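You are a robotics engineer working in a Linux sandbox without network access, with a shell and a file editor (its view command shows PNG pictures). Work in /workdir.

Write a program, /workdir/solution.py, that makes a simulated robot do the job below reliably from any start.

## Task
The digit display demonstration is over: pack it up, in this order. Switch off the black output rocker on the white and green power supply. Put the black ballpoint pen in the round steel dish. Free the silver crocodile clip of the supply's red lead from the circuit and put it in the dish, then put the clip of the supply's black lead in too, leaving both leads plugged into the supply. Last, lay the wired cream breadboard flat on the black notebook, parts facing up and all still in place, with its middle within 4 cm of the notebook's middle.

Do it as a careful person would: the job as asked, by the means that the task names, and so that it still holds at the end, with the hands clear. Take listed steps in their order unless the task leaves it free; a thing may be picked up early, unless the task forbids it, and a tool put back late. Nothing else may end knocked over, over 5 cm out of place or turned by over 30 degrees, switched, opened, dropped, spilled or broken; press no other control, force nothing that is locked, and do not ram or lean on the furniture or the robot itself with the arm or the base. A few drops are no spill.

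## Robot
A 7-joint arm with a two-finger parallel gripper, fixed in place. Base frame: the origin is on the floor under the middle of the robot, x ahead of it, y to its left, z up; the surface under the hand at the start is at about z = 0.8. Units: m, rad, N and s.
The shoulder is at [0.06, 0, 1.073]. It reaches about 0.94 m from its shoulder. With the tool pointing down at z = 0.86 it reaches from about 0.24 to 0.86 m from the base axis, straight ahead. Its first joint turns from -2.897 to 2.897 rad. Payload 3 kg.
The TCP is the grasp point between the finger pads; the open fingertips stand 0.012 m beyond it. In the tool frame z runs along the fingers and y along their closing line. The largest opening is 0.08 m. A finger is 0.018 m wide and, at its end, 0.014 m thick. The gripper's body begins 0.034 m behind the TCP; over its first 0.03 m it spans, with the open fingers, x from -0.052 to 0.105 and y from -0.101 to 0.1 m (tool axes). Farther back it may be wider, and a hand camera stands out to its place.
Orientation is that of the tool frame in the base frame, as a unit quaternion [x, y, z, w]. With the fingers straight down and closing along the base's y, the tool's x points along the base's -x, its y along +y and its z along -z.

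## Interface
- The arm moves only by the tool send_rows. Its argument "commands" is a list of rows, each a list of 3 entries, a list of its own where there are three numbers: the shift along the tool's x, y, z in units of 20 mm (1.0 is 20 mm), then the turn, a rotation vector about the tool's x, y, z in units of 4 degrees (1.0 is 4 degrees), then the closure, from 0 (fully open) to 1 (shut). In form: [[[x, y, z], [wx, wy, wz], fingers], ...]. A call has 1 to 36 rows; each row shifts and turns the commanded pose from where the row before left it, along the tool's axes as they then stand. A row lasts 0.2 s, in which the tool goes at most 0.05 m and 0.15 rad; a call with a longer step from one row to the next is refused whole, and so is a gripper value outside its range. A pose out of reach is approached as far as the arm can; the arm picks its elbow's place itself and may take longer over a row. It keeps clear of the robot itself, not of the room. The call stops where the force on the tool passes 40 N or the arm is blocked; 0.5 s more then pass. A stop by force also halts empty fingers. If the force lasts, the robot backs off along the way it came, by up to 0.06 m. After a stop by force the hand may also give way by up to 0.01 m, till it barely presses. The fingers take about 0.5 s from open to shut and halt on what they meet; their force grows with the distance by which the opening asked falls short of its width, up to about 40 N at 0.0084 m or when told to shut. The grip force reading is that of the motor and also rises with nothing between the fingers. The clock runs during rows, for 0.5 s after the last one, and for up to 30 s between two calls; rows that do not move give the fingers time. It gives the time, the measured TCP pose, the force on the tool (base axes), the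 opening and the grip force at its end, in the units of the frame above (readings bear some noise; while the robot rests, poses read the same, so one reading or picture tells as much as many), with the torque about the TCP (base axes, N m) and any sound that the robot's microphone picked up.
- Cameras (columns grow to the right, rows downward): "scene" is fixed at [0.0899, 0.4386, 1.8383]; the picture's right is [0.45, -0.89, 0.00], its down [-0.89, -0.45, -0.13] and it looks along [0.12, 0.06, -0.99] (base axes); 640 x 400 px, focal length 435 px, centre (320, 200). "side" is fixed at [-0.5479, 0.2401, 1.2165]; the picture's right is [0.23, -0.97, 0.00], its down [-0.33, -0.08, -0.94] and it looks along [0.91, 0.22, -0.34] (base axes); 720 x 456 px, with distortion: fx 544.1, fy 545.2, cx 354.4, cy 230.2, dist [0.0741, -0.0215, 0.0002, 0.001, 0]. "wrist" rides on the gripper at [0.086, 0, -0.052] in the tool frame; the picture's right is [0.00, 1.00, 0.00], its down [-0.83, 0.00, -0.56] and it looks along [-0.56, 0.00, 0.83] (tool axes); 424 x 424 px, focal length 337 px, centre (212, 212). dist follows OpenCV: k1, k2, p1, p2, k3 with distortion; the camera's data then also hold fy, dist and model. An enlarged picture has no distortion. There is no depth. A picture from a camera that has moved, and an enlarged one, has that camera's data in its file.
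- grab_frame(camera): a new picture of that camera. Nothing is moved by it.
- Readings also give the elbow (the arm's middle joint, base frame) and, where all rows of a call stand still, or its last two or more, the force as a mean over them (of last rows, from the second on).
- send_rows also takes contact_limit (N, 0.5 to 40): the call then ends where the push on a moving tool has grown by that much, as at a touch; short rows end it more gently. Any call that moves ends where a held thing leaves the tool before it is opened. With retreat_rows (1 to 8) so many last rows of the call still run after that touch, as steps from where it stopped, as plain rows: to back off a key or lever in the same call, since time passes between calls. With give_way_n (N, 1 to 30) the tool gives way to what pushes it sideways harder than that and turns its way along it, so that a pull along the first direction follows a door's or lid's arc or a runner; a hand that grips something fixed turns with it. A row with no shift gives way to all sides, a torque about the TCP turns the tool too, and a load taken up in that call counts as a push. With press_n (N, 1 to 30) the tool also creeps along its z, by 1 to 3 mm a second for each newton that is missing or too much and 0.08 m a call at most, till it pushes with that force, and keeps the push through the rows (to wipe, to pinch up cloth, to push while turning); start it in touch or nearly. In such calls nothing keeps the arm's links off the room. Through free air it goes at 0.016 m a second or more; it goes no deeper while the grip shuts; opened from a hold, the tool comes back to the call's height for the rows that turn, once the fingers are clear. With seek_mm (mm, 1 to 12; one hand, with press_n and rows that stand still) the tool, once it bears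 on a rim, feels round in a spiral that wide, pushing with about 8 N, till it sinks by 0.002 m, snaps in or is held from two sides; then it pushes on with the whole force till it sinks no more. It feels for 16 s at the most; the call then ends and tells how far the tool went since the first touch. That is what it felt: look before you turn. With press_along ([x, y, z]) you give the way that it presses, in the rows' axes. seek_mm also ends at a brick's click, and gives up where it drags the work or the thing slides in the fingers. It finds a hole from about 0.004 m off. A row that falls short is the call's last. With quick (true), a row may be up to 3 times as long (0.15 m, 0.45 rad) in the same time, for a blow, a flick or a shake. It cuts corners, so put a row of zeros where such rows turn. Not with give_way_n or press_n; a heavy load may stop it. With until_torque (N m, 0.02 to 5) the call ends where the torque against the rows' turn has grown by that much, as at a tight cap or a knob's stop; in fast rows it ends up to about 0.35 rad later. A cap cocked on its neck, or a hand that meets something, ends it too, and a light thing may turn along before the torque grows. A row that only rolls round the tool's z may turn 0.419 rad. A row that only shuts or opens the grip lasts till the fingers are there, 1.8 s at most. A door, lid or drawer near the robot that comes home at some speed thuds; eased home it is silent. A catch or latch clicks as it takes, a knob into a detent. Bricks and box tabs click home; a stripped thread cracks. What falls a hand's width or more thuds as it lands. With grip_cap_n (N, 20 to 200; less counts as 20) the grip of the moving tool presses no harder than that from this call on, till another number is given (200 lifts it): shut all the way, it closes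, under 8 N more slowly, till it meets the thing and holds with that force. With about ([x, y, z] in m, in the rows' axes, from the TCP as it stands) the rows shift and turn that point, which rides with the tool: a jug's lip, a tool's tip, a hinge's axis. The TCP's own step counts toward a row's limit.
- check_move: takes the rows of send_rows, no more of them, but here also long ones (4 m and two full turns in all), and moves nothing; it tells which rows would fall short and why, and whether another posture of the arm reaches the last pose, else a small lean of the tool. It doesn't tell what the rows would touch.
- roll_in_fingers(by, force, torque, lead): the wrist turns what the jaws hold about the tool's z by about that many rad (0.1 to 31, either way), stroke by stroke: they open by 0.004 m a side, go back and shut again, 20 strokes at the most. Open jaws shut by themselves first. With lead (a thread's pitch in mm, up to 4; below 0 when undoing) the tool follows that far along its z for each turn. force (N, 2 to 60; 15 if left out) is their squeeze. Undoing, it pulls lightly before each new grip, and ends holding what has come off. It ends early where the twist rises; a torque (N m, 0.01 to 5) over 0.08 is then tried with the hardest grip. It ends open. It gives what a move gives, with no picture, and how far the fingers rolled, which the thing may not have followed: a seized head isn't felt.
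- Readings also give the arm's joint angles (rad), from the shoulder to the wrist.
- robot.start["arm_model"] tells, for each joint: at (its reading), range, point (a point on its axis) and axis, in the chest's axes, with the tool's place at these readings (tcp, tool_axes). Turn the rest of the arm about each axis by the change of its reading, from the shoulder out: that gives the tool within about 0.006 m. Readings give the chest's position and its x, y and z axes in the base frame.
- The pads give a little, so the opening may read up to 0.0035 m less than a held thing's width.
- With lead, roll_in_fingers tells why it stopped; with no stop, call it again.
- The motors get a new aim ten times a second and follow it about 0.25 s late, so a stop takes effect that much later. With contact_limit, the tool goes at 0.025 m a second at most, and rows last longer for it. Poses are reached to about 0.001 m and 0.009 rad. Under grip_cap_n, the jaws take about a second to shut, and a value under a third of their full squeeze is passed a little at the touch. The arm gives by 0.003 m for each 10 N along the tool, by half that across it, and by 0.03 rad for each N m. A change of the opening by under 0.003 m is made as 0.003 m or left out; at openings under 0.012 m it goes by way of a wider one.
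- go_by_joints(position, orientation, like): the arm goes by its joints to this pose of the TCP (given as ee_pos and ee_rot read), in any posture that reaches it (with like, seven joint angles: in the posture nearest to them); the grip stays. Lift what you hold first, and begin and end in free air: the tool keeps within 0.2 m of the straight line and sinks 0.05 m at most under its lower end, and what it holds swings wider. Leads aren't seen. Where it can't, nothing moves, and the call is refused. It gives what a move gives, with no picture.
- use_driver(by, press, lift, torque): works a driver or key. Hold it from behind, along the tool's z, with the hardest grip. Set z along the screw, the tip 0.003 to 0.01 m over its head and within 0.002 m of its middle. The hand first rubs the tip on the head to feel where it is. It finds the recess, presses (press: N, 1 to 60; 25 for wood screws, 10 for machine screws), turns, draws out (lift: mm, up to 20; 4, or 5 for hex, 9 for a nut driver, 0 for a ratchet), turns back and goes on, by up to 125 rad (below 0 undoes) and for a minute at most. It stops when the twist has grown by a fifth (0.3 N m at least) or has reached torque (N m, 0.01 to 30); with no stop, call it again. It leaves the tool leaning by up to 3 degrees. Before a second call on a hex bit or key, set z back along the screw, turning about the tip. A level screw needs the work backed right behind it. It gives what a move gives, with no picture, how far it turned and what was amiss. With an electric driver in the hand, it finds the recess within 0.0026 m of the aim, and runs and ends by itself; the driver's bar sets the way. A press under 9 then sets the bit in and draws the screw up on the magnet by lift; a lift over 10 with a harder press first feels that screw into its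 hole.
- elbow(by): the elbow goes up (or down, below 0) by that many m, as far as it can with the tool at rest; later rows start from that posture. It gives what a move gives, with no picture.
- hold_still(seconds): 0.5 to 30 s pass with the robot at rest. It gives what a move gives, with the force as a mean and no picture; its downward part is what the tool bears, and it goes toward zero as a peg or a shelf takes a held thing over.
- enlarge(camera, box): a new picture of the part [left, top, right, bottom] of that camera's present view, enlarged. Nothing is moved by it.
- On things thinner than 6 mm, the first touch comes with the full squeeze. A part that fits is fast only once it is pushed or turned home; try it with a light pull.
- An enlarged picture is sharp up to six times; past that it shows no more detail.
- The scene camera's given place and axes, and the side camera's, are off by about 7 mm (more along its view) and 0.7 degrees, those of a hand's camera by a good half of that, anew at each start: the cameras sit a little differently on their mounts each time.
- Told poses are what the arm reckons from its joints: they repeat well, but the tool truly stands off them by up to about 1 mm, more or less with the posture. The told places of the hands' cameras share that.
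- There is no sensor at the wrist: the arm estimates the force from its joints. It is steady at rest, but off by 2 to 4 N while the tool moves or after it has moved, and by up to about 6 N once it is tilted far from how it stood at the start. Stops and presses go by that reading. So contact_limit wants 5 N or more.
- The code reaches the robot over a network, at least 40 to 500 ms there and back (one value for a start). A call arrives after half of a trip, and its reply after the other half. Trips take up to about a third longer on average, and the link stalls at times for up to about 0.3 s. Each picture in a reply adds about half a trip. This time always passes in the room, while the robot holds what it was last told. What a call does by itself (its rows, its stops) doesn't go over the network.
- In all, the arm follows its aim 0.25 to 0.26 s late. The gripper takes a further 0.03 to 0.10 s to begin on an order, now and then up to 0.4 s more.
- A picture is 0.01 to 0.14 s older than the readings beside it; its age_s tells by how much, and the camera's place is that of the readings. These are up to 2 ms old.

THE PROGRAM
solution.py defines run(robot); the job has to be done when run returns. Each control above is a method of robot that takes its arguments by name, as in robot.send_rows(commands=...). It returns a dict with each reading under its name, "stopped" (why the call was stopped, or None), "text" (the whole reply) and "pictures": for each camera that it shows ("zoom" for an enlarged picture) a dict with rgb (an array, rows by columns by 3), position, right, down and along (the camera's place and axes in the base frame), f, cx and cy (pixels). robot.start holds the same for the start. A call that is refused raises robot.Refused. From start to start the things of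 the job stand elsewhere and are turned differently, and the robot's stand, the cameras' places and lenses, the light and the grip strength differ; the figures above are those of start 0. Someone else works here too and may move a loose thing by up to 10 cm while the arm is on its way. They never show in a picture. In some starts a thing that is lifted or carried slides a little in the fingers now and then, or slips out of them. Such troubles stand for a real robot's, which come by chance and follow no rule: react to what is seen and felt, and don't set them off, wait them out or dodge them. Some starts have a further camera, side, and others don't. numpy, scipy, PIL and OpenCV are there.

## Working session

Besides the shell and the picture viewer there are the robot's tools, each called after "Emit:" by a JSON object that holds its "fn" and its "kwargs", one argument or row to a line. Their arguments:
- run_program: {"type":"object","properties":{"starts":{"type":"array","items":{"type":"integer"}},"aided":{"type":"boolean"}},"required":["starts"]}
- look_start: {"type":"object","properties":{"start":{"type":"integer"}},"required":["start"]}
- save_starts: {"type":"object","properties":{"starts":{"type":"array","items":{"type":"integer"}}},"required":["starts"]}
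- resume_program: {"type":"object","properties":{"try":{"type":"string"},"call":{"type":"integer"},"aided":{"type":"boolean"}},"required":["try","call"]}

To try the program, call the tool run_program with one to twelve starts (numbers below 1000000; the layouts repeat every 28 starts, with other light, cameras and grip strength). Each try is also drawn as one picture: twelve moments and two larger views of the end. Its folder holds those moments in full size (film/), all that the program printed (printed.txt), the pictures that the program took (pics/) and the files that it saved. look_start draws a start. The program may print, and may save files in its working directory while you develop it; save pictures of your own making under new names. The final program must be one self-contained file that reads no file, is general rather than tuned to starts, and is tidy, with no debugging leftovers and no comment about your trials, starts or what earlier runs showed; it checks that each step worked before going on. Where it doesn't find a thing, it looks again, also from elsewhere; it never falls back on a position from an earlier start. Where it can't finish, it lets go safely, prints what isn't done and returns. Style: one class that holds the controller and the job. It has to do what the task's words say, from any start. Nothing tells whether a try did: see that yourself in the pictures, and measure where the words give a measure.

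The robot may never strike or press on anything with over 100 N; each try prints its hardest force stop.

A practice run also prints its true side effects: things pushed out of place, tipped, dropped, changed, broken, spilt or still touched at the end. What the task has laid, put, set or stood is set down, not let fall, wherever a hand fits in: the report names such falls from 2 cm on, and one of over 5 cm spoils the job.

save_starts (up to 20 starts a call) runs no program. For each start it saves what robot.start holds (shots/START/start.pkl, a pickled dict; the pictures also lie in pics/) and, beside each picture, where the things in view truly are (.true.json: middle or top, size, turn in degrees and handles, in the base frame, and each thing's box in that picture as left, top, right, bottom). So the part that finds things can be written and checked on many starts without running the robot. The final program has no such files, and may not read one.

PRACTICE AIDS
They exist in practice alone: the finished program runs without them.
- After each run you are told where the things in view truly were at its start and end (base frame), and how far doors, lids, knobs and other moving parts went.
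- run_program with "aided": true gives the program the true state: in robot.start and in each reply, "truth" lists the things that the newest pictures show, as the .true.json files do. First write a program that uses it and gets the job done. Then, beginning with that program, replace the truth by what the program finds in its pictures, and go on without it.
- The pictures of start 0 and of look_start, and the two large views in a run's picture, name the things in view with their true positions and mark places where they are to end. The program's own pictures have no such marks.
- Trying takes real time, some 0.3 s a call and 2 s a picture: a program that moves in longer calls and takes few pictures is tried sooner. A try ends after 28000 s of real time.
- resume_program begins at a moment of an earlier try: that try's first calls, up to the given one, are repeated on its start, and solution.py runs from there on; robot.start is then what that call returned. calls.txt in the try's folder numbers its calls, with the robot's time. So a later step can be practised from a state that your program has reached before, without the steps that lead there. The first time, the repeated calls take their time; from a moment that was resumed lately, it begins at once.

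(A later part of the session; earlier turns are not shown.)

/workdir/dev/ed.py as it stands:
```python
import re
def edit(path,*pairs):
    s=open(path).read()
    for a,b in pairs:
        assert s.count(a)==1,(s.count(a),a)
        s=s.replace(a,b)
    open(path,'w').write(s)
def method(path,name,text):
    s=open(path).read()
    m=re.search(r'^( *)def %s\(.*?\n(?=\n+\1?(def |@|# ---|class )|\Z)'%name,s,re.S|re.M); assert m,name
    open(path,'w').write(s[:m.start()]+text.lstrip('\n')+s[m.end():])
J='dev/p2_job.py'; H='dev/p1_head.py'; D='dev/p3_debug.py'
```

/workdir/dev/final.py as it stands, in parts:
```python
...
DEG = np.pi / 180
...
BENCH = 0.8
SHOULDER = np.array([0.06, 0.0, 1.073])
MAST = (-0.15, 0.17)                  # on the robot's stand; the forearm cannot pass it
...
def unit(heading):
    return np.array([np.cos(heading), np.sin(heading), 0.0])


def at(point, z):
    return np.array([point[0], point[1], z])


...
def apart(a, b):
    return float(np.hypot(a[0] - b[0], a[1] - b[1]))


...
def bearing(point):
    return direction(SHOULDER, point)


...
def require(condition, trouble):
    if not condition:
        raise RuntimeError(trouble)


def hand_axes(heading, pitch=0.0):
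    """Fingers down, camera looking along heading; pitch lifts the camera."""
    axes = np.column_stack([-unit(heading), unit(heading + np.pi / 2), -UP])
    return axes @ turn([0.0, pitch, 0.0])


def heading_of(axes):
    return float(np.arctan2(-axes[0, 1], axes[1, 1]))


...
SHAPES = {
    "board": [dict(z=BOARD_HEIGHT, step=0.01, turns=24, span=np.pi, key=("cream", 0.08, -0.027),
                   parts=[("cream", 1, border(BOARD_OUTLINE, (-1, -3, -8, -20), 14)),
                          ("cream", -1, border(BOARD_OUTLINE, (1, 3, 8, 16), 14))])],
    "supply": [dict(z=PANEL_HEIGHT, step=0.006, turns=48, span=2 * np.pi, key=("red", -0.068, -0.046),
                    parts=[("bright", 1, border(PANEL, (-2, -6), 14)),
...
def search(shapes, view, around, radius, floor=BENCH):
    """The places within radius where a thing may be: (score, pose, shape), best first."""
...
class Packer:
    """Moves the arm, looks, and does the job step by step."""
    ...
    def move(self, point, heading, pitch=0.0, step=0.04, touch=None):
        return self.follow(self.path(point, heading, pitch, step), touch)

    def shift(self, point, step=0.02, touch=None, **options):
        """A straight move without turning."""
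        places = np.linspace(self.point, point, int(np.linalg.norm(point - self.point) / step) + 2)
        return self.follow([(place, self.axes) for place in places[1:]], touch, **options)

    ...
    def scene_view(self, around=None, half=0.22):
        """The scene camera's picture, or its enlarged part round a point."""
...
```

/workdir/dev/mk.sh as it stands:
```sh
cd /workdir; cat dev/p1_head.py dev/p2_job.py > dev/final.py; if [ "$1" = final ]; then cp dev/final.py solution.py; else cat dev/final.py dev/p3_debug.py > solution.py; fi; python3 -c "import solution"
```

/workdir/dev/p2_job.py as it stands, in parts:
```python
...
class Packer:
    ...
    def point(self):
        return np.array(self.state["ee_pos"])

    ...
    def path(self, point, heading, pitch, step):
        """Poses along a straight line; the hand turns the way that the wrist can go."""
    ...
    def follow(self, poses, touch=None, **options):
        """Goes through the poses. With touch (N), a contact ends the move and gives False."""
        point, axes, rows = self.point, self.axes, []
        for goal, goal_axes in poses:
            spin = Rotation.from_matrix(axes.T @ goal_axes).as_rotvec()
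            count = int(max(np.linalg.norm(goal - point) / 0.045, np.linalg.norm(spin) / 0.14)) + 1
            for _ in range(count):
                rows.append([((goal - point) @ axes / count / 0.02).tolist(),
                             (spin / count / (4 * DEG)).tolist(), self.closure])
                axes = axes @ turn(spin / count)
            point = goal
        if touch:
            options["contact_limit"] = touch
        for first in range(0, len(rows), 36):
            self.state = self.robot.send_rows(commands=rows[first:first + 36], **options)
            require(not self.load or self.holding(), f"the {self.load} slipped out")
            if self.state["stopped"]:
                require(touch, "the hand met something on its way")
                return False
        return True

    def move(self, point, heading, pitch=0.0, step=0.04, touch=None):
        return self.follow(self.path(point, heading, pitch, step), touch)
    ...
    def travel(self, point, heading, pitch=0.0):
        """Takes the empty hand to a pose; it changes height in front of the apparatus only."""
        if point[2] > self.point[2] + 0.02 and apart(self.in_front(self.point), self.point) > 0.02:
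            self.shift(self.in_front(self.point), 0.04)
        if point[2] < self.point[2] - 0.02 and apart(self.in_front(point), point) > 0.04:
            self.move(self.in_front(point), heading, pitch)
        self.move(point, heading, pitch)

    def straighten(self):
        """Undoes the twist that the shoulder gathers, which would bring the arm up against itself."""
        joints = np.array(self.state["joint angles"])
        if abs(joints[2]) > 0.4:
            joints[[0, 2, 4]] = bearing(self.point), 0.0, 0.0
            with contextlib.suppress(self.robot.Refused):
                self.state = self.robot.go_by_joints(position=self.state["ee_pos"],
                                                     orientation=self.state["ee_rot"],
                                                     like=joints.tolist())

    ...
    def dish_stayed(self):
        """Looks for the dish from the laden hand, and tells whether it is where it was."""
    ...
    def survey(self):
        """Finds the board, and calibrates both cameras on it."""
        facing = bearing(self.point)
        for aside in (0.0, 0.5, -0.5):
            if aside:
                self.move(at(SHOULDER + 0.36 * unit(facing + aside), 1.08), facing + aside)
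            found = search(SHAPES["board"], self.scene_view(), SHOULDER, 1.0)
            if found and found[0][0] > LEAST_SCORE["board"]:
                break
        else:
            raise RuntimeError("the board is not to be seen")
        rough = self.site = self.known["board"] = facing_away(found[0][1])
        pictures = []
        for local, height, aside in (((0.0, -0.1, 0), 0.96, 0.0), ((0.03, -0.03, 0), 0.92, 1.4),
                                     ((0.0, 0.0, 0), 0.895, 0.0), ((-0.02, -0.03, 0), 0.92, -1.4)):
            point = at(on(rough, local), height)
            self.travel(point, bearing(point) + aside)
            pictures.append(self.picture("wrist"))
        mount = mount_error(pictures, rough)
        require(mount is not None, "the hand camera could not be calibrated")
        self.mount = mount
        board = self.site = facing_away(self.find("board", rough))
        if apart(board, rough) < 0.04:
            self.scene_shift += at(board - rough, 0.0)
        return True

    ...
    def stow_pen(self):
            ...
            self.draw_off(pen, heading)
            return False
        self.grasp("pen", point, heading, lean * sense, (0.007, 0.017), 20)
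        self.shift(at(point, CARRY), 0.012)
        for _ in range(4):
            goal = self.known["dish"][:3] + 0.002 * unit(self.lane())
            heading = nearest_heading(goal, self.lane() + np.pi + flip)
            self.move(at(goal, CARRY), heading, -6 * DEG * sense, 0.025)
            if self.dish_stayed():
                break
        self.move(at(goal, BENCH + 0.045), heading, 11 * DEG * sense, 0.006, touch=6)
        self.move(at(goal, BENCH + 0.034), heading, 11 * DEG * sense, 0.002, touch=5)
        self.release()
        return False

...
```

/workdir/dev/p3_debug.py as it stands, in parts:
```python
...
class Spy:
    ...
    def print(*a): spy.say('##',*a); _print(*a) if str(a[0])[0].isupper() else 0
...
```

Emit:
{"fn": "resume_program", "kwargs": {
  "try": "033_start1023",
  "call": 3
}}

```text
start 1023: the program ran to its end; ended at 16 s after 6 calls; force stops 0; side effects: none; picture: runs/042_start1023/film.png
truly, at the start (base frame, m): supply output switch middle [0.09, 0.894, 0.87], turned to 10.0 degrees (shut -10.0, open 10.0); ballpoint pen middle [0.384, 0.708, 0.811], turned -77.0 degrees; steel parts dish middle [0.037, 0.485, 0.821], turned 145.0 degrees; red lead alligator clip middle [0.327, 0.688, 0.803], turned -14.0 degrees; black lead alligator clip middle [0.13, 0.798, 0.804], turned -73.0 degrees; wired breadboard middle [0.385, 0.798, 0.804], turned 0.0 degrees; notebook middle [0.392, 0.443, 0.806], turned -160.0 degrees
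truly, at the end (base frame, m): supply output switch middle [0.09, 0.894, 0.87], turned to 10.0 degrees (shut -10.0, open 10.0); ballpoint pen middle [0.384, 0.708, 0.811], turned -77.0 degrees; steel parts dish middle [0.037, 0.485, 0.821], turned 145.0 degrees; red lead alligator clip middle [0.327, 0.688, 0.803], turned -14.0 degrees; black lead alligator clip middle [0.13, 0.798, 0.804], turned -73.0 degrees; wired breadboard middle [0.385, 0.798, 0.804], turned 0.0 degrees; notebook middle [0.392, 0.443, 0.806], turned -160.0 degrees
truly, parts that move: supply output switch turns from -10 (shut) to 10 (open) degrees: 10 at the start, 10 to 10 on the way, 10 at the end
125 [-0.2   0.38  1.15] 35 [ 0.4 -1.4  1.   2.1  1.1  2.   0.7] [-0.25 -0.05  1.17] []
150 [-0.35  0.24  1.15] 60 [ 0.8 -1.4  1.   2.   1.2  2.   0.7] [-0.21 -0.16  1.16] []
176 [-0.36  0.03  1.15] 116 [ 1.4 -1.4  0.9  2.2  1.1  2.   0.1] [-0.07 -0.29  1.16] []
str [-0.36  0.03  1.15] 116 [ 2.1 -0.6  0.8  2.3  0.4  1.4  0.7] [ 0.09 -0.15  1.36] []
176 [-0.24  0.02  1.42] 146 [ 2.3 -0.6  0.4  1.7  0.2  2.1  0.2] [ 0.12 -0.11  1.37] []
176 [-0.12  0.01  1.45] 161 [ 2.5 -0.8  0.2  1.7  0.2  2.3 -0.1] [ 0.18 -0.12  1.35] [": the arm would meet the robot's body; short by 0.021 m and 0.052 rad)"]
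str [-0.12  0.01  1.45] 161 [ 2.5 -0.8  0.2  1.7  0.2  2.3 -0.1] [ 0.18 -0.12  1.35] [": the arm would meet the robot's body; short by 0.021 m and 0.052 rad)"]
```

```bash
cd /workdir && cp solution.py dev/e5.py && sh dev/mk.sh final
```

```text
(no output)
```

```bash
cd /workdir && cp dev/final.py solution.py && cat >> solution.py <<'E'

def run(robot):
    p=Packer(robot)
    def show(t): print(t,np.round(p.point,2),round(heading_of(p.axes)/DEG),np.round(p.state['joint angles'],1),np.round(p.state['elbow'],2),[l[60:] for l in p.state['text'].split('\n') if 'reach' in l])
    def front():
        for way,height in ((60,1.15),(0,1.15),(-60,1.15),(60,1.42),(0,1.42),(-60,1.42)):
            q=at(SHOULDER+(.4 if height<1.2 else .3)*unit(way*DEG),height)
            try:
                p.state=robot.go_by_joints(position=q.tolist(),orientation=Rotation.from_matrix(hand_axes(way*DEG)).as_quat().tolist(),like=[way*DEG,-0.5,0,2.2,0,1.4,0]); show(('front',way,height)); return True
            except robot.Refused as e: print('no',way,height,end='; ')
    show('begin')
    if front(): return
    p.move(at(SHOULDER+.3*unit(179*DEG),1.42),150*DEG); show('up')
    if front(): return
    p.shift(p.point+[0,-.1,0]); show('aside')
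    if front(): return
E
```

```text
(no output)
```

Emit:
{"fn": "resume_program", "kwargs": {
  "try": "042_start1023",
  "call": 7
}}

```text
start 1023: the program ran to its end; ended at 17 s after 1 calls; force stops 0; side effects: none; picture: runs/043_start1023/film.png
truly, at the start (base frame, m): supply output switch middle [0.09, 0.894, 0.87], turned to 10.0 degrees (shut -10.0, open 10.0); ballpoint pen middle [0.384, 0.708, 0.811], turned -77.0 degrees; steel parts dish middle [0.037, 0.485, 0.821], turned 145.0 degrees; red lead alligator clip middle [0.327, 0.688, 0.803], turned -14.0 degrees; black lead alligator clip middle [0.13, 0.798, 0.804], turned -73.0 degrees; wired breadboard middle [0.385, 0.798, 0.804], turned 0.0 degrees; notebook middle [0.392, 0.443, 0.806], turned -160.0 degrees
truly, at the end (base frame, m): supply output switch middle [0.09, 0.894, 0.87], turned to 10.0 degrees (shut -10.0, open 10.0); ballpoint pen middle [0.384, 0.708, 0.811], turned -77.0 degrees; steel parts dish middle [0.037, 0.485, 0.821], turned 145.0 degrees; red lead alligator clip middle [0.327, 0.688, 0.803], turned -14.0 degrees; black lead alligator clip middle [0.13, 0.798, 0.804], turned -73.0 degrees; wired breadboard middle [0.385, 0.798, 0.804], turned 0.0 degrees; notebook middle [0.392, 0.443, 0.806], turned -160.0 degrees
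truly, parts that move: supply output switch turns from -10 (shut) to 10 (open) degrees: 10 at the start, 10 to 10 on the way, 10 at the end
begin [-0.36  0.03  1.15] 116 [ 2.1 -0.6  0.8  2.3  0.4  1.4  0.7] [ 0.09 -0.15  1.36] []
('front', 60, 1.15) [0.26 0.35 1.15] 60 [ 0.9 -0.5  0.1  2.4  0.1  1.3 -0.1] [ 0.   -0.06  1.39] []
```

```bash
cd /workdir && cp solution.py dev/e6.py && sh dev/mk.sh final; cat runs/042_start1023/calls.txt | tr '\n' ';'
```

```text
1 0.1 s grab_frame;2 2.8 s send_rows;3 4.2 s send_rows;4 5.8 s send_rows;5 7.6 s send_rows;6 9.8 s send_rows;7 11.9 s go_by_joints;8 14.1 s send_rows;9 15.6 s send_rows;
```

```bash
cd /workdir && python3 - <<'E'
import sys; sys.path.insert(0,'dev')
from ed import *
edit(J,('''        """Goes through the poses. With touch (N), a contact ends the move and gives False."""
''','''        """Goes through the poses; False if it falls short, or a contact of touch (N) ends it."""
'''),
('''                require(touch, "the hand met something on its way")
                return False
''','''                require(touch, "the hand met something on its way")
                return False
            if "out of reach" in self.state["text"]:
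                return False
'''),
('''            self.travel(point, bearing(point) + aside)
            pictures.append''','''            self.travel(point, bearing(point) + aside)
            if apart(self.point, point) > 0.05:
                self.unhook()
                raise RuntimeError("the hand did not get to the board")
            pictures.append'''),
('''            if self.dish_stayed():
                break
        self.move(at(goal, BENCH + 0.045)''','''            require(apart(self.point, goal) < 0.015, "the hand did not get to the dish")
            if self.dish_stayed():
                break
        self.move(at(goal, BENCH + 0.045)'''))
method(J,'straighten','''    def by_joints(self, point, axes):
        """Goes to a pose in the untwisted posture, if the arm finds a way there."""
        joints = np.array(self.state["joint angles"])
        joints[[0, 2, 4]] = bearing(point), 0.0, 0.0
        orientation = Rotation.from_matrix(axes).as_quat()
        with contextlib.suppress(self.robot.Refused):
            self.state = self.robot.go_by_joints(
                position=point.tolist(), orientation=orientation.tolist(), like=joints.tolist())

    def straighten(self):
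        """Undoes the twist that the shoulder gathers, which would bring the arm up against itself."""
        if abs(self.state["joint angles"][2]) > 0.4:
            self.by_joints(self.point, self.axes)

    def unhook(self):
        """Frees an arm that is caught behind the mast: out round it, then to the front."""
        if self.state["elbow"][0] < MAST[0] and self.point[1] > MAST[1]:
            for way, reach in ((125 * DEG, 0.46), (150 * DEG, 0.48), (176 * DEG, 0.42)):
                self.move(at(SHOULDER + reach * unit(way), 1.15), way - 75 * DEG)
        self.straighten()
        for way in np.array([60, 30, 0]) * DEG:
            if self.point[0] < MAST[0]:
                self.by_joints(at(SHOULDER + 0.4 * unit(way), 1.15), hand_axes(way))
''')
E
sh dev/mk.sh; sed -n '/def by_joints/,/def fingers/p' dev/p2_job.py | tail -8
```

```text
            for way, reach in ((125 * DEG, 0.46), (150 * DEG, 0.48), (176 * DEG, 0.42)):
                self.move(at(SHOULDER + reach * unit(way), 1.15), way - 75 * DEG)
        self.straighten()
        for way in np.array([60, 30, 0]) * DEG:
            if self.point[0] < MAST[0]:
                self.by_joints(at(SHOULDER + 0.4 * unit(way), 1.15), hand_axes(way))

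    def fingers(self, width, **options):
```

Emit:
{"fn": "run_program", "kwargs": {
  "starts": [1023],
  "aided": true
}}

```text
start 1023: the program ran to its end; ended at 439 s after 254 calls; force stops 0; side effects: none; picture: runs/044_start1023/film.png
truly, at the start (base frame, m): supply output switch middle [0.09, 0.894, 0.87], turned to 10.0 degrees (shut -10.0, open 10.0); ballpoint pen middle [0.384, 0.708, 0.811], turned -77.0 degrees; steel parts dish middle [0.037, 0.485, 0.821], turned 145.0 degrees; red lead alligator clip middle [0.327, 0.688, 0.803], turned -14.0 degrees; black lead alligator clip middle [0.13, 0.798, 0.804], turned -73.0 degrees; wired breadboard middle [0.385, 0.798, 0.804], turned 0.0 degrees; notebook middle [0.392, 0.443, 0.806], turned -160.0 degrees
truly, at the end (base frame, m): supply output switch middle [0.09, 0.894, 0.87], turned to -10.0 degrees (shut -10.0, open 10.0); ballpoint pen middle [0.038, 0.481, 0.829], turned -88.0 degrees; steel parts dish middle [0.037, 0.485, 0.821], turned 145.0 degrees; red lead alligator clip middle [0.074, 0.479, 0.818], turned -170.0 degrees; black lead alligator clip middle [0.011, 0.484, 0.822], turned -178.0 degrees; wired breadboard middle [0.388, 0.442, 0.817], turned -66.0 degrees; notebook middle [0.392, 0.443, 0.806], turned -160.0 degrees; bit eight jumper middle [0.386, 0.444, 0.83], turned -66.0 degrees; bit four jumper middle [0.386, 0.448, 0.829], turned -66.0 degrees; segment e resistor middle [0.394, 0.475, 0.828], turned -66.0 degrees; segment d resistor middle [0.391, 0.471, 0.827], turned -66.0 degrees; bit two jumper middle [0.385, 0.448, 0.826], turned -66.0 degrees; segment c resistor middle [0.396, 0.47, 0.826], turned -66.0 degrees; tall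 unused rail jumper middle [0.391, 0.418, 0.826], turned -66.0 degrees; segment e jumper middle [0.425, 0.455, 0.828], turned -66.0 degrees; bit one jumper middle [0.388, 0.439, 0.823], turned -66.0 degrees
truly, parts that move: supply output switch turns from -10 (shut) to 10 (open) degrees: 10 at the start, -10 to 10 on the way, -10 at the end; red lead clip jaw turns from 0 (shut) to 21 (open) degrees: 0.1 at the start, -2.2 to 14.7 on the way, -2.2 at the end; pen click button slides from 0 (shut) to 6 (open) mm: -0 at the start, -0 to -0 on the way, -0 at the end; number four slide switch slides from 0 (shut) to 2 (open) mm: -0 at the start, -0 to -0 on the way, -0 at the end; number three slide switch slides from 0 (shut) to 2 (open) mm: -0 at the start, -0 to -0 on the way, -0 at the end; number five slide switch slides from 0 (shut) to 2 (open) mm: -0 at the start, -0 to -0 on the way, -0 at the end; number two slide switch slides from 0 (shut) to 2 (open) mm: -0 at the start, -0 to -0 on the way, -0 at the end; number one slide switch slides from 0 (shut) to 2 (open) mm: 2 at the start, 2 to 2 on the way, 2 at the end
Trying again: the hand did not get to the board
Trying again: the pen slipped out
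All packed up.
```

```bash
cd /workdir && sh dev/mk.sh final; d=$(ls -d runs/*_start1023 | tail -1); cut -c1-150 $d/log.txt | head -16; grep -c SHORT $d/log.txt
```

```text
1 survey/scene_view PIC scene 0
   search board [0.82, 0.82, 0.68, 0.66] [0.3796 0.8055 0.8085 3.1534 0.    ]
2 survey/travel/move [-0.0717  0.3901  1.1009] h9 F [-0.1 -2.9  0.6] w 0.0801 0.0  q0.3,1.0 SHORT row 3 (row 3: the arm would meet the robot's body; s
3 survey/travel/move [-0.0561  0.4009  1.0965] h11 F [-1.4 -0.3 -0.1] w 0.0801 0.1  q0.1,0.9 SHORT row 1 (row 1: the arm would meet the robot's body; 
4 survey/unhook/move [-0.204   0.377   1.1508] h50 F [-0.3 -2.1  1.6] w 0.0801 0.1  q0.4,1.0 
5 survey/unhook/move [-0.3561  0.2401  1.15  ] h75 F [ 0.  -0.1  1.7] w 0.0801 0.1  q0.7,1.0 
6 survey/unhook/move [-0.3573  0.0289  1.1514] h101 F [-0.1 -1.1  1.2] w 0.0801 0.1  q1.4,0.9 
7 survey/unhook/straighten/by_joints [-0.3573  0.0287  1.1514] h101 F [-1.2  0.6 -0.3] w 0.0801 0.1  q2.2,0.7 
8 survey/unhook/by_joints [0.2604 0.3462 1.1506] h60 F [-1.5  0.1  1.5] w 0.0801 0.0  q1.7,-0.5 
## Trying again: the hand did not get to the board
9 let_go/release/fingers [0.2602 0.3462 1.1504] h60 F [-1.4  0.   1.5] w 0.0801 0.1  q1.7,-0.5 
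10 let_go/release/shift [0.2602 0.3462 1.1504] h60 F [-1.5  0.1  1.6] w 0.0801 0.0  q1.7,-0.5 
11 survey/scene_view PIC scene 1
   search board [0.82, 0.82, 0.68, 0.59] [ 0.3828  0.8064  0.8085 -0.0367  0.    ]
12 survey/travel/move [0.3784 0.7061 0.9585] h66 F [0.1 0.8 1.3] w 0.0801 0.0  q1.4,-0.5 
13 survey PIC wrist 2
2
```

Emit:
{"fn": "save_starts", "kwargs": {
  "starts": [610000,610001,610002,610003,610004,610005,610006,610007,610008,610009,610010,610011,610012,610013,610014,610015,610016,610017,610018,610019]
}}

```text
shots/610000: start.pkl, pics/000_scene.true.json, pics/000_wrist.true.json, pics/000_side.true.json
shots/610001: start.pkl, pics/000_scene.true.json, pics/000_wrist.true.json, pics/000_side.true.json
shots/610002: start.pkl, pics/000_scene.true.json, pics/000_wrist.true.json, pics/000_side.true.json
shots/610003: start.pkl, pics/000_scene.true.json, pics/000_wrist.true.json, pics/000_side.true.json
shots/610004: start.pkl, pics/000_scene.true.json, pics/000_wrist.true.json, pics/000_side.true.json
shots/610005: start.pkl, pics/000_scene.true.json, pics/000_wrist.true.json, pics/000_side.true.json
shots/610006: start.pkl, pics/000_scene.true.json, pics/000_wrist.true.json, pics/000_side.true.json
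shots/610007: start.pkl, pics/000_scene.true.json, pics/000_wrist.true.json, pics/000_side.true.json
shots/610008: start.pkl, pics/000_scene.true.json, pics/000_wrist.true.json, pics/000_side.true.json
shots/610009: start.pkl, pics/000_scene.true.json, pics/000_wrist.true.json, pics/000_side.true.json
shots/610010: start.pkl, pics/000_scene.true.json, pics/000_wrist.true.json, pics/000_side.true.json
shots/610011: start.pkl, pics/000_scene.true.json, pics/000_wrist.true.json, pics/000_side.true.json
shots/610012: start.pkl, pics/000_scene.true.json, pics/000_wrist.true.json, pics/000_side.true.json
shots/610013: start.pkl, pics/000_scene.true.json, pics/000_wrist.true.json, pics/000_side.true.json
shots/610014: start.pkl, pics/000_scene.true.json, pics/000_wrist.true.json, pics/000_side.true.json
shots/610015: start.pkl, pics/000_scene.true.json, pics/000_wrist.true.json, pics/000_side.true.json
shots/610016: start.pkl, pics/000_scene.true.json, pics/000_wrist.true.json, pics/000_side.true.json
shots/610017: start.pkl, pics/000_scene.true.json, pics/000_wrist.true.json, pics/000_side.true.json
shots/610018: start.pkl, pics/000_scene.true.json, pics/000_wrist.true.json, pics/000_side.true.json
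shots/610019: start.pkl, pics/000_scene.true.json, pics/000_wrist.true.json, pics/000_side.true.json
```

Emit:
{"fn": "save_starts", "kwargs": {
  "starts": [610020,610021,610022,610023,610024,610025,610026,610027,610028,610029,610030,610031,610032,610033,610034,610035,610036,610037,610038,610039]
}}

```text
shots/610020: start.pkl, pics/000_scene.true.json, pics/000_wrist.true.json, pics/000_side.true.json
shots/610021: start.pkl, pics/000_scene.true.json, pics/000_wrist.true.json, pics/000_side.true.json
shots/610022: start.pkl, pics/000_scene.true.json, pics/000_wrist.true.json, pics/000_side.true.json
shots/610023: start.pkl, pics/000_scene.true.json, pics/000_wrist.true.json, pics/000_side.true.json
shots/610024: start.pkl, pics/000_scene.true.json, pics/000_wrist.true.json, pics/000_side.true.json
shots/610025: start.pkl, pics/000_scene.true.json, pics/000_wrist.true.json, pics/000_side.true.json
shots/610026: start.pkl, pics/000_scene.true.json, pics/000_wrist.true.json, pics/000_side.true.json
shots/610027: start.pkl, pics/000_scene.true.json, pics/000_wrist.true.json, pics/000_side.true.json
shots/610028: start.pkl, pics/000_scene.true.json, pics/000_wrist.true.json, pics/000_side.true.json
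shots/610029: start.pkl, pics/000_scene.true.json, pics/000_wrist.true.json, pics/000_side.true.json
shots/610030: start.pkl, pics/000_scene.true.json, pics/000_wrist.true.json, pics/000_side.true.json
shots/610031: start.pkl, pics/000_scene.true.json, pics/000_wrist.true.json, pics/000_side.true.json
shots/610032: start.pkl, pics/000_scene.true.json, pics/000_wrist.true.json, pics/000_side.true.json
shots/610033: start.pkl, pics/000_scene.true.json, pics/000_wrist.true.json, pics/000_side.true.json
shots/610034: start.pkl, pics/000_scene.true.json, pics/000_wrist.true.json, pics/000_side.true.json
shots/610035: start.pkl, pics/000_scene.true.json, pics/000_wrist.true.json, pics/000_side.true.json
shots/610036: start.pkl, pics/000_scene.true.json, pics/000_wrist.true.json, pics/000_side.true.json
shots/610037: start.pkl, pics/000_scene.true.json, pics/000_wrist.true.json, pics/000_side.true.json
shots/610038: start.pkl, pics/000_scene.true.json, pics/000_wrist.true.json, pics/000_side.true.json
shots/610039: start.pkl, pics/000_scene.true.json, pics/000_wrist.true.json, pics/000_side.true.json
```

Emit:
{"fn": "save_starts", "kwargs": {
  "starts": [610040,610041,610042,610043,610044,610045,610046,610047,610048,610049,610050,610051,610052,610053,610054,610055,610056,610057,610058,610059]
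}}

```text
shots/610040: start.pkl, pics/000_scene.true.json, pics/000_wrist.true.json, pics/000_side.true.json
shots/610041: start.pkl, pics/000_scene.true.json, pics/000_wrist.true.json, pics/000_side.true.json
shots/610042: start.pkl, pics/000_scene.true.json, pics/000_wrist.true.json, pics/000_side.true.json
shots/610043: start.pkl, pics/000_scene.true.json, pics/000_wrist.true.json, pics/000_side.true.json
shots/610044: start.pkl, pics/000_scene.true.json, pics/000_wrist.true.json, pics/000_side.true.json
shots/610045: start.pkl, pics/000_scene.true.json, pics/000_wrist.true.json, pics/000_side.true.json
shots/610046: start.pkl, pics/000_scene.true.json, pics/000_wrist.true.json, pics/000_side.true.json
shots/610047: start.pkl, pics/000_scene.true.json, pics/000_wrist.true.json, pics/000_side.true.json
shots/610048: start.pkl, pics/000_scene.true.json, pics/000_wrist.true.json, pics/000_side.true.json
shots/610049: start.pkl, pics/000_scene.true.json, pics/000_wrist.true.json, pics/000_side.true.json
shots/610050: start.pkl, pics/000_scene.true.json, pics/000_wrist.true.json, pics/000_side.true.json
shots/610051: start.pkl, pics/000_scene.true.json, pics/000_wrist.true.json, pics/000_side.true.json
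shots/610052: start.pkl, pics/000_scene.true.json, pics/000_wrist.true.json, pics/000_side.true.json
shots/610053: start.pkl, pics/000_scene.true.json, pics/000_wrist.true.json, pics/000_side.true.json
shots/610054: start.pkl, pics/000_scene.true.json, pics/000_wrist.true.json, pics/000_side.true.json
shots/610055: start.pkl, pics/000_scene.true.json, pics/000_wrist.true.json, pics/000_side.true.json
shots/610056: start.pkl, pics/000_scene.true.json, pics/000_wrist.true.json, pics/000_side.true.json
shots/610057: start.pkl, pics/000_scene.true.json, pics/000_wrist.true.json, pics/000_side.true.json
shots/610058: start.pkl, pics/000_scene.true.json, pics/000_wrist.true.json, pics/000_side.true.json
shots/610059: start.pkl, pics/000_scene.true.json, pics/000_wrist.true.json, pics/000_side.true.json
```

Emit:
{"fn": "save_starts", "kwargs": {
  "starts": [610060,610061,610062,610063,610064,610065,610066,610067,610068,610069,610070,610071,610072,610073,610074,610075,610076,610077,610078,610079]
}}

```text
shots/610060: start.pkl, pics/000_scene.true.json, pics/000_wrist.true.json, pics/000_side.true.json
shots/610061: start.pkl, pics/000_scene.true.json, pics/000_wrist.true.json, pics/000_side.true.json
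shots/610062: start.pkl, pics/000_scene.true.json, pics/000_wrist.true.json, pics/000_side.true.json
shots/610063: start.pkl, pics/000_scene.true.json, pics/000_wrist.true.json, pics/000_side.true.json
shots/610064: start.pkl, pics/000_scene.true.json, pics/000_wrist.true.json, pics/000_side.true.json
shots/610065: start.pkl, pics/000_scene.true.json, pics/000_wrist.true.json, pics/000_side.true.json
shots/610066: start.pkl, pics/000_scene.true.json, pics/000_wrist.true.json, pics/000_side.true.json
shots/610067: start.pkl, pics/000_scene.true.json, pics/000_wrist.true.json, pics/000_side.true.json
shots/610068: start.pkl, pics/000_scene.true.json, pics/000_wrist.true.json, pics/000_side.true.json
shots/610069: start.pkl, pics/000_scene.true.json, pics/000_wrist.true.json, pics/000_side.true.json
shots/610070: start.pkl, pics/000_scene.true.json, pics/000_wrist.true.json, pics/000_side.true.json
shots/610071: start.pkl, pics/000_scene.true.json, pics/000_wrist.true.json, pics/000_side.true.json
shots/610072: start.pkl, pics/000_scene.true.json, pics/000_wrist.true.json, pics/000_side.true.json
shots/610073: start.pkl, pics/000_scene.true.json, pics/000_wrist.true.json, pics/000_side.true.json
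shots/610074: start.pkl, pics/000_scene.true.json, pics/000_wrist.true.json, pics/000_side.true.json
shots/610075: start.pkl, pics/000_scene.true.json, pics/000_wrist.true.json, pics/000_side.true.json
shots/610076: start.pkl, pics/000_scene.true.json, pics/000_wrist.true.json, pics/000_side.true.json
shots/610077: start.pkl, pics/000_scene.true.json, pics/000_wrist.true.json, pics/000_side.true.json
shots/610078: start.pkl, pics/000_scene.true.json, pics/000_wrist.true.json, pics/000_side.true.json
shots/610079: start.pkl, pics/000_scene.true.json, pics/000_wrist.true.json, pics/000_side.true.json
```

Emit:
{"fn": "save_starts", "kwargs": {
  "starts": [610080,610081,610082,610083,610084,610085,610086,610087,610088,610089,610090,610091,610092,610093,610094,610095,610096,610097,610098,610099]
}}

```text
shots/610080: start.pkl, pics/000_scene.true.json, pics/000_wrist.true.json, pics/000_side.true.json
shots/610081: start.pkl, pics/000_scene.true.json, pics/000_wrist.true.json, pics/000_side.true.json
shots/610082: start.pkl, pics/000_scene.true.json, pics/000_wrist.true.json, pics/000_side.true.json
shots/610083: start.pkl, pics/000_scene.true.json, pics/000_wrist.true.json, pics/000_side.true.json
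shots/610084: start.pkl, pics/000_scene.true.json, pics/000_wrist.true.json, pics/000_side.true.json
shots/610085: start.pkl, pics/000_scene.true.json, pics/000_wrist.true.json, pics/000_side.true.json
shots/610086: start.pkl, pics/000_scene.true.json, pics/000_wrist.true.json, pics/000_side.true.json
shots/610087: start.pkl, pics/000_scene.true.json, pics/000_wrist.true.json, pics/000_side.true.json
shots/610088: start.pkl, pics/000_scene.true.json, pics/000_wrist.true.json, pics/000_side.true.json
shots/610089: start.pkl, pics/000_scene.true.json, pics/000_wrist.true.json, pics/000_side.true.json
shots/610090: start.pkl, pics/000_scene.true.json, pics/000_wrist.true.json, pics/000_side.true.json
shots/610091: start.pkl, pics/000_scene.true.json, pics/000_wrist.true.json, pics/000_side.true.json
shots/610092: start.pkl, pics/000_scene.true.json, pics/000_wrist.true.json, pics/000_side.true.json
shots/610093: start.pkl, pics/000_scene.true.json, pics/000_wrist.true.json, pics/000_side.true.json
shots/610094: start.pkl, pics/000_scene.true.json, pics/000_wrist.true.json, pics/000_side.true.json
shots/610095: start.pkl, pics/000_scene.true.json, pics/000_wrist.true.json, pics/000_side.true.json
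shots/610096: start.pkl, pics/000_scene.true.json, pics/000_wrist.true.json, pics/000_side.true.json
shots/610097: start.pkl, pics/000_scene.true.json, pics/000_wrist.true.json, pics/000_side.true.json
shots/610098: start.pkl, pics/000_scene.true.json, pics/000_wrist.true.json, pics/000_side.true.json
shots/610099: start.pkl, pics/000_scene.true.json, pics/000_wrist.true.json, pics/000_side.true.json
```

Emit:
{"fn": "save_starts", "kwargs": {
  "starts": [610100,610101,610102,610103,610104,610105,610106,610107,610108,610109,610110,610111,610112,610113,610114,610115,610116,610117,610118,610119]
}}

```text
shots/610100: start.pkl, pics/000_scene.true.json, pics/000_wrist.true.json, pics/000_side.true.json
shots/610101: start.pkl, pics/000_scene.true.json, pics/000_wrist.true.json, pics/000_side.true.json
shots/610102: start.pkl, pics/000_scene.true.json, pics/000_wrist.true.json, pics/000_side.true.json
shots/610103: start.pkl, pics/000_scene.true.json, pics/000_wrist.true.json, pics/000_side.true.json
shots/610104: start.pkl, pics/000_scene.true.json, pics/000_wrist.true.json, pics/000_side.true.json
shots/610105: start.pkl, pics/000_scene.true.json, pics/000_wrist.true.json, pics/000_side.true.json
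shots/610106: start.pkl, pics/000_scene.true.json, pics/000_wrist.true.json, pics/000_side.true.json
shots/610107: start.pkl, pics/000_scene.true.json, pics/000_wrist.true.json, pics/000_side.true.json
shots/610108: start.pkl, pics/000_scene.true.json, pics/000_wrist.true.json, pics/000_side.true.json
shots/610109: start.pkl, pics/000_scene.true.json, pics/000_wrist.true.json, pics/000_side.true.json
shots/610110: start.pkl, pics/000_scene.true.json, pics/000_wrist.true.json, pics/000_side.true.json
shots/610111: start.pkl, pics/000_scene.true.json, pics/000_wrist.true.json, pics/000_side.true.json
shots/610112: start.pkl, pics/000_scene.true.json, pics/000_wrist.true.json, pics/000_side.true.json
shots/610113: start.pkl, pics/000_scene.true.json, pics/000_wrist.true.json, pics/000_side.true.json
shots/610114: start.pkl, pics/000_scene.true.json, pics/000_wrist.true.json, pics/000_side.true.json
shots/610115: start.pkl, pics/000_scene.true.json, pics/000_wrist.true.json, pics/000_side.true.json
shots/610116: start.pkl, pics/000_scene.true.json, pics/000_wrist.true.json, pics/000_side.true.json
shots/610117: start.pkl, pics/000_scene.true.json, pics/000_wrist.true.json, pics/000_side.true.json
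shots/610118: start.pkl, pics/000_scene.true.json, pics/000_wrist.true.json, pics/000_side.true.json
shots/610119: start.pkl, pics/000_scene.true.json, pics/000_wrist.true.json, pics/000_side.true.json
```

```bash
cd /workdir; cat > dev/t_first.py <<'E'
import glob,pickle,json,sys,numpy as np
from multiprocessing import Pool
sys.path.insert(0,'dev')
from final import *
cv2.setNumThreads(1)
class R:
    def __init__(s,st): s.start=st
    def grab_frame(s,camera): return s.start
def one(d):
    s=pickle.load(open(d+'/start.pkl','rb')); p=Packer(R(s)); T={}
    for f in glob.glob(d+'/pics/*.true.json'):
        t=json.load(open(f))
        for x in (t['things'] if isinstance(t,dict) else t): T[x['name']]=x
    F=search(SHAPES['board'],p.scene_view(),SHOULDER,1.0)
    b=T.get('wired breadboard',{}).get('centre',[9,9])
    return int(d[6:]),round(F[0][0],2),round(apart(F[0][1],b),3),round(max([f[0] for f in F if apart(f[1],b)>.05]+[0]),2),round(bearing(p.point)/DEG),np.round(p.point,2).tolist(),round(s['joint angles'][2],1)
with Pool(4) as P: A=P.map(one,sorted(glob.glob('shots/*')))
print(len(A),'score',np.percentile([a[1] for a in A],[0,2,10,50]),'err',np.percentile([a[2] for a in A],[50,90,98,100]),'false max',max(a[3] for a in A))
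for a in A:
    if a[1]<.77 or a[2]>.035 or a[4]>112 or a[4]<-60 or abs(a[6])>1.1: print(a)
E
timeout 570 python3 dev/t_first.py
```

```text
200 score [0.79 0.8  0.82 0.85] err [0.01    0.0201  0.02602 0.032  ] false max 0.72
(11, 0.86, 0.005, 0.66, -63, [0.25, -0.37, 1.15], -0.0)
(600087, 0.86, 0.012, 0.65, 97, [0.0, 0.51, 1.08], 1.3)
(610047, 0.89, 0.006, 0.65, -72, [0.22, -0.5, 1.11], -0.1)
(610073, 0.84, 0.024, 0.69, 113, [-0.14, 0.46, 1.11], 0.5)
(610075, 0.89, 0.012, 0.66, -68, [0.24, -0.46, 1.09], -0.1)
(610087, 0.81, 0.009, 0.67, 117, [-0.18, 0.46, 1.08], 0.4)
```

```bash
cd /workdir && sh dev/mk.sh final && cmp solution.py dev/final.py && grep -c DEBUG solution.py; md5sum solution.py
```

```text
0
47dcf79548b1a5ce4f2a91964d4d7c51  solution.py
```

Emit:
{"fn": "run_program", "kwargs": {
  "starts": [610087,610073,600087,610047]
}}

```text
start 610087: the program ran to its end; ended at 362 s after 215 calls; force stops 0; side effects: none; picture: runs/051_start610087/film.png
truly, at the start (base frame, m): supply output switch middle [0.04, 0.794, 0.87], turned to 10.0 degrees (shut -10.0, open 10.0); ballpoint pen middle [0.334, 0.608, 0.811], turned -77.0 degrees; steel parts dish middle [0.019, 0.429, 0.821], turned 3.0 degrees; red lead alligator clip middle [0.277, 0.588, 0.803], turned -14.0 degrees; black lead alligator clip middle [-0.009, 0.662, 0.804], turned 160.0 degrees; wired breadboard middle [0.335, 0.698, 0.804], turned 0.0 degrees; notebook middle [0.497, 0.378, 0.806], turned -90.0 degrees; pliers middle [-0.312, 0.63, 0.808], turned 80.0 degrees; black lead clip jaw middle [-0.022, 0.644, 0.804], turned to -2.2 degrees (shut 0.0, open 21.0); red supply lead middle [0.062, 0.611, 0.814]; supply mains switch middle [-0.098, 0.794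, 0.87], turned to 10.0 degrees (shut -10.0, open 10.0); black supply lead middle [0.022, 0.689, 0.815]; red supply lead plug middle [-0.047, 0.784, 0.874], turned 0.0 degrees; black supply lead plug middle [-0.013, 0.784, 0.874], turned 0.0 degrees; voltage selector middle [-0.064, 0.831, 0.873], turned to 80.0 degrees (shut 0.0, open 160.0)
truly, at the end (base frame, m): supply output switch middle [0.04, 0.794, 0.87], turned to -10.0 degrees (shut -10.0, open 10.0); ballpoint pen middle [0.022, 0.427, 0.829], turned -82.0 degrees; steel parts dish middle [0.019, 0.429, 0.821], turned 3.0 degrees; red lead alligator clip middle [0.054, 0.432, 0.82], turned -160.0 degrees; black lead alligator clip middle [-0.01, 0.422, 0.82], turned -167.0 degrees; wired breadboard middle [0.498, 0.377, 0.817], turned 0.0 degrees; notebook middle [0.497, 0.378, 0.806], turned -90.0 degrees; bit eight jumper middle [0.496, 0.375, 0.83], turned 0.0 degrees; bit four jumper middle [0.492, 0.377, 0.829], turned 0.0 degrees; segment e resistor middle [0.47, 0.396, 0.828], turned 0.0 degrees; segment d resistor middle [0.473, 0.391, 0.827], turned 0.0 degrees; bit two jumper middle [0.492, 0.377, 0.826], turned 0.0 degrees; segment c resistor middle [0.476, 0.395, 0.826], turned 0.0 degrees; tall unused rail jumper middle [0.521, 0.37, 0.826], turned 0.0 degrees; segment e jumper middle [0.501, 0.416, 0.828], turned 0.0 degrees; bit one jumper middle [0.501, 0.375, 0.823], turned 0.0 degrees
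truly, parts that move: supply output switch turns from -10 (shut) to 10 (open) degrees: 10 at the start, -10 to 10 on the way, -10 at the end; black lead clip jaw turns from 0 (shut) to 21 (open) degrees: -2.2 at the start, -2.2 to 12.7 on the way, -2.2 at the end; supply mains switch turns from -10 (shut) to 10 (open) degrees: 10 at the start, 10 to 10 on the way, 10 at the end; voltage selector turns from 0 (shut) to 160 (open) degrees: 80 at the start, 80 to 80 on the way, 80 at the end; red lead clip jaw turns from 0 (shut) to 21 (open) degrees: 0.1 at the start, -2.2 to 11.5 on the way, -2.2 at the end; pen click button slides from 0 (shut) to 6 (open) mm: -0 at the start, -0 to -0 on the way, -0 at the end; current limit selector turns from 0 (shut) to 120 (open) degrees: 80 at the start, 80 to 80 on the way, 80 at the end; bench lamp head turns from 0 (shut) to 45 (open) degrees: -0 at the start, -0 to -0 on the way, -0 at the end
Trying again: the black clip slipped out
All packed up.

start 610073: the program ran to its end; ended at 335 s after 195 calls; force stops 0; side effects: none; picture: runs/051_start610073/film.png
truly, at the start (base frame, m): supply output switch middle [0.04, 0.794, 0.87], turned to 10.0 degrees (shut -10.0, open 10.0); ballpoint pen middle [0.334, 0.608, 0.811], turned -77.0 degrees; steel parts dish middle [0.082, 0.349, 0.821], turned -7.0 degrees; red lead alligator clip middle [0.277, 0.588, 0.803], turned -14.0 degrees; black lead alligator clip middle [0.077, 0.724, 0.804], turned -118.0 degrees; wired breadboard middle [0.335, 0.698, 0.804], turned 0.0 degrees; notebook middle [0.601, 0.372, 0.806], turned -136.0 degrees; pliers middle [-0.312, 0.63, 0.808], turned 80.0 degrees; red supply lead middle [0.062, 0.611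, 0.814]; red supply lead plug middle [-0.047, 0.784, 0.874], turned 0.0 degrees; supply mains switch middle [-0.098, 0.794, 0.87], turned to 10.0 degrees (shut -10.0, open 10.0); black supply lead plug middle [-0.013, 0.784, 0.874], turned 0.0 degrees; black supply lead middle [0.038, 0.709, 0.815]; voltage selector middle [-0.064, 0.831, 0.873], turned to 80.0 degrees (shut 0.0, open 160.0)
truly, at the end (base frame, m): supply output switch middle [0.04, 0.794, 0.87], turned to -10.0 degrees (shut -10.0, open 10.0); ballpoint pen middle [0.084, 0.347, 0.829], turned -76.0 degrees; steel parts dish middle [0.082, 0.349, 0.821], turned -7.0 degrees; red lead alligator clip middle [0.12, 0.351, 0.819], turned -150.0 degrees; black lead alligator clip middle [0.055, 0.346, 0.821], turned -167.0 degrees; wired breadboard middle [0.602, 0.37, 0.817], turned -43.0 degrees; notebook middle [0.601, 0.372, 0.806], turned -136.0 degrees; bit eight jumper middle [0.599, 0.371, 0.83], turned -43.0 degrees; bit four jumper middle [0.597, 0.374, 0.829], turned -43.0 degrees; segment e resistor middle [0.594, 0.403, 0.828], turned -43.0 degrees; segment d resistor middle [0.593, 0.397, 0.827], turned -43.0 degrees; bit two jumper middle [0.597, 0.374, 0.826], turned -43.0 degrees; segment c resistor middle [0.598, 0.399, 0.826], turned -43.0 degrees; tall unused rail jumper middle [0.614, 0.349, 0.826], turned -43.0 degrees; segment e jumper middle [0.631, 0.397, 0.828], turned -43.0 degrees; bit one jumper middle [0.603, 0.367, 0.823], turned -43.0 degrees
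truly, parts that move: supply output switch turns from -10 (shut) to 10 (open) degrees: 10 at the start, -10 to 10 on the way, -10 at the end; supply mains switch turns from -10 (shut) to 10 (open) degrees: 10 at the start, 10 to 10 on the way, 10 at the end; voltage selector turns from 0 (shut) to 160 (open) degrees: 80 at the start, 80 to 80 on the way, 80 at the end; red lead clip jaw turns from 0 (shut) to 21 (open) degrees: 0.1 at the start, -2.2 to 16.7 on the way, -2.2 at the end; pen click button slides from 0 (shut) to 6 (open) mm: -0 at the start, -0 to -0 on the way, -0 at the end; black lead clip jaw turns from 0 (shut) to 21 (open) degrees: -2.2 at the start, -2.2 to 11.9 on the way, -2.2 at the end; current limit selector turns from 0 (shut) to 120 (open) degrees: 80 at the start, 80 to 80 on the way, 80 at the end; bench lamp head turns from 0 (shut) to 45 (open) degrees: -0 at the start, -0 to -0 on the way, -0 at the end
All packed up.

start 600087: the program ran to its end; ended at 443 s after 207 calls; force stops 0; side effects: none; picture: runs/051_start600087/film.png
truly, at the start (base frame, m): supply output switch middle [0.09, 0.794, 0.87], turned to 10.0 degrees (shut -10.0, open 10.0); ballpoint pen middle [0.384, 0.608, 0.811], turned -77.0 degrees; steel parts dish middle [0.236, 0.395, 0.821], turned -92.0 degrees; red lead alligator clip middle [0.327, 0.588, 0.803], turned -14.0 degrees; black lead alligator clip middle [0.342, 0.511, 0.804], turned 104.0 degrees; wired breadboard middle [0.385, 0.698, 0.804], turned 0.0 degrees; notebook middle [0.634, 0.366, 0.806], turned 8.0 degrees; red supply lead middle [0.112, 0.611, 0.814]; red supply lead plug middle [0.003, 0.784, 0.874], turned 0.0 degrees; black supply lead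 plug middle [0.037, 0.784, 0.874], turned 0.0 degrees; supply mains switch middle [-0.048, 0.794, 0.87], turned to 10.0 degrees (shut -10.0, open 10.0); black supply lead middle [0.209, 0.646, 0.821]; bench lamp head middle [0.2, 0.814, 1.201], turned to -0.0 degrees (shut 0.0, open 45.0); voltage selector middle [-0.014, 0.831, 0.873], turned to 80.0 degrees (shut 0.0, open 160.0); current limit selector middle [0.054, 0.831, 0.873], turned to 80.0 degrees (shut 0.0, open 120.0); pliers middle [-0.262, 0.63, 0.808], turned 80.0 degrees
truly, at the end (base frame, m): supply output switch middle [0.09, 0.794, 0.87], turned to -10.0 degrees (shut -10.0, open 10.0); ballpoint pen middle [0.238, 0.392, 0.829], turned -61.0 degrees; steel parts dish middle [0.236, 0.395, 0.821], turned -92.0 degrees; red lead alligator clip middle [0.269, 0.41, 0.82], turned -140.0 degrees; black lead alligator clip middle [0.206, 0.387, 0.824], turned -149.0 degrees; wired breadboard middle [0.634, 0.364, 0.817], turned -77.0 degrees; notebook middle [0.634, 0.366, 0.806], turned 8.0 degrees; bit eight jumper middle [0.632, 0.366, 0.83], turned -77.0 degrees; bit four jumper middle [0.633, 0.37, 0.829], turned -77.0 degrees; segment e resistor middle [0.646, 0.395, 0.828], turned -77.0 degrees; segment d resistor middle [0.642, 0.391, 0.827], turned -77.0 degrees; bit two jumper middle [0.632, 0.37, 0.826], turned -77.0 degrees; segment c resistor middle [0.647, 0.39, 0.826], turned -77.0 degrees; tall unused rail jumper middle [0.632, 0.34, 0.826], turned -77.0 degrees; segment e jumper middle [0.673, 0.37, 0.828], turned -77.0 degrees; bit one jumper middle [0.633, 0.361, 0.823], turned -77.0 degrees
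truly, parts that move: supply output switch turns from -10 (shut) to 10 (open) degrees: 10 at the start, -10 to 10 on the way, -10 at the end; supply mains switch turns from -10 (shut) to 10 (open) degrees: 10 at the start, 10 to 10 on the way, 10 at the end; bench lamp head turns from 0 (shut) to 45 (open) degrees: -0 at the start, -0 to -0 on the way, -0 at the end; voltage selector turns from 0 (shut) to 160 (open) degrees: 80 at the start, 80 to 80 on the way, 80 at the end; current limit selector turns from 0 (shut) to 120 (open) degrees: 80 at the start, 80 to 80 on the way, 80 at the end; pen click button slides from 0 (shut) to 6 (open) mm: -0 at the start, -0 to -0 on the way, -0 at the end; black lead clip jaw turns from 0 (shut) to 21 (open) degrees: -2.2 at the start, -2.2 to 6.1 on the way, -2.2 at the end; red lead clip jaw turns from 0 (shut) to 21 (open) degrees: 0 at the start, -2.2 to 11.1 on the way, -2.2 at the end
All packed up.

start 610047: the program ran to its end; ended at 412 s after 236 calls; force stops 0; side effects: none; picture: runs/051_start610047/film.png
truly, at the start (base frame, m): supply output switch middle [0.744, 0.01, 0.87], turned to 10.0 degrees (shut -10.0, open 10.0); ballpoint pen middle [0.558, -0.284, 0.811], turned -167.0 degrees; steel parts dish middle [0.341, -0.174, 0.821], turned -75.0 degrees; red lead alligator clip middle [0.538, -0.227, 0.803], turned -104.0 degrees; black lead alligator clip middle [0.563, -0.092, 0.804], turned 126.0 degrees; wired breadboard middle [0.648, -0.285, 0.804], turned -90.0 degrees; notebook middle [0.289, -0.406, 0.806], turned -110.0 degrees; calculator clear key middle [0.491, -0.491, 0.816], slid to -0.0 (shut 0.0, open 0.002); calculator zero key middle [0.491, -0.514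, 0.816], slid to -0.0 (shut 0.0, open 0.002); calculator equals key middle [0.491, -0.537, 0.816], slid to -0.0 (shut 0.0, open 0.002); calculator plus key middle [0.491, -0.56, 0.816], slid to -0.0 (shut 0.0, open 0.002); calculator one key middle [0.514, -0.491, 0.816], slid to -0.0 (shut 0.0, open 0.002); calculator two key middle [0.514, -0.514, 0.816], slid to -0.0 (shut 0.0, open 0.002); calculator three key middle [0.514, -0.537, 0.816], slid to -0.0 (shut 0.0, open 0.002); calculator minus key middle [0.514, -0.56, 0.816], slid to -0.0 (shut 0.0, open 0.002); calculator four key middle [0.536, -0.491, 0.816], slid to -0.0 (shut 0.0, open 0.002)
truly, at the end (base frame, m): supply output switch middle [0.744, 0.01, 0.87], turned to -10.0 degrees (shut -10.0, open 10.0); ballpoint pen middle [0.338, -0.179, 0.829], turned -147.0 degrees; steel parts dish middle [0.341, -0.174, 0.821], turned -75.0 degrees; red lead alligator clip middle [0.36, -0.206, 0.822], turned 128.0 degrees; black lead alligator clip middle [0.355, -0.136, 0.831], turned 125.0 degrees; wired breadboard middle [0.288, -0.411, 0.817], turned 164.0 degrees; notebook middle [0.289, -0.406, 0.806], turned -110.0 degrees; bit eight jumper middle [0.29, -0.41, 0.83], turned 164.0 degrees; bit four jumper middle [0.293, -0.413, 0.829], turned 164.0 degrees; segment e resistor middle [0.309, -0.437, 0.828], turned 164.0 degrees; segment d resistor middle [0.307, -0.432, 0.827], turned 164.0 degrees; bit two jumper middle [0.293, -0.413, 0.826], turned 164.0 degrees; segment c resistor middle [0.304, -0.435, 0.826], turned 164.0 degrees; tall unused rail jumper middle [0.267, -0.398, 0.826], turned 164.0 degrees; segment e jumper middle [0.273, -0.448, 0.828], turned 164.0 degrees; bit one jumper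 middle [0.285, -0.409, 0.823], turned 164.0 degrees
truly, parts that move: supply output switch turns from -10 (shut) to 10 (open) degrees: 10 at the start, -10 to 10 on the way, -10 at the end; calculator clear key slides from 0 (shut) to 2 (open) mm: -0 at the start, -0 to -0 on the way, -0 at the end; calculator zero key slides from 0 (shut) to 2 (open) mm: -0 at the start, -0 to -0 on the way, -0 at the end; calculator equals key slides from 0 (shut) to 2 (open) mm: -0 at the start, -0 to -0 on the way, -0 at the end; calculator plus key slides from 0 (shut) to 2 (open) mm: -0 at the start, -0 to -0 on the way, -0 at the end; calculator one key slides from 0 (shut) to 2 (open) mm: -0 at the start, -0 to -0 on the way, -0 at the end; calculator two key slides from 0 (shut) to 2 (open) mm: -0 at the start, -0 to -0 on the way, -0 at the end; calculator three key slides from 0 (shut) to 2 (open) mm: -0 at the start, -0 to -0 on the way, -0 at the end
Trying again: the red clip slipped out
Trying again: the black clip slipped out
All packed up.
```

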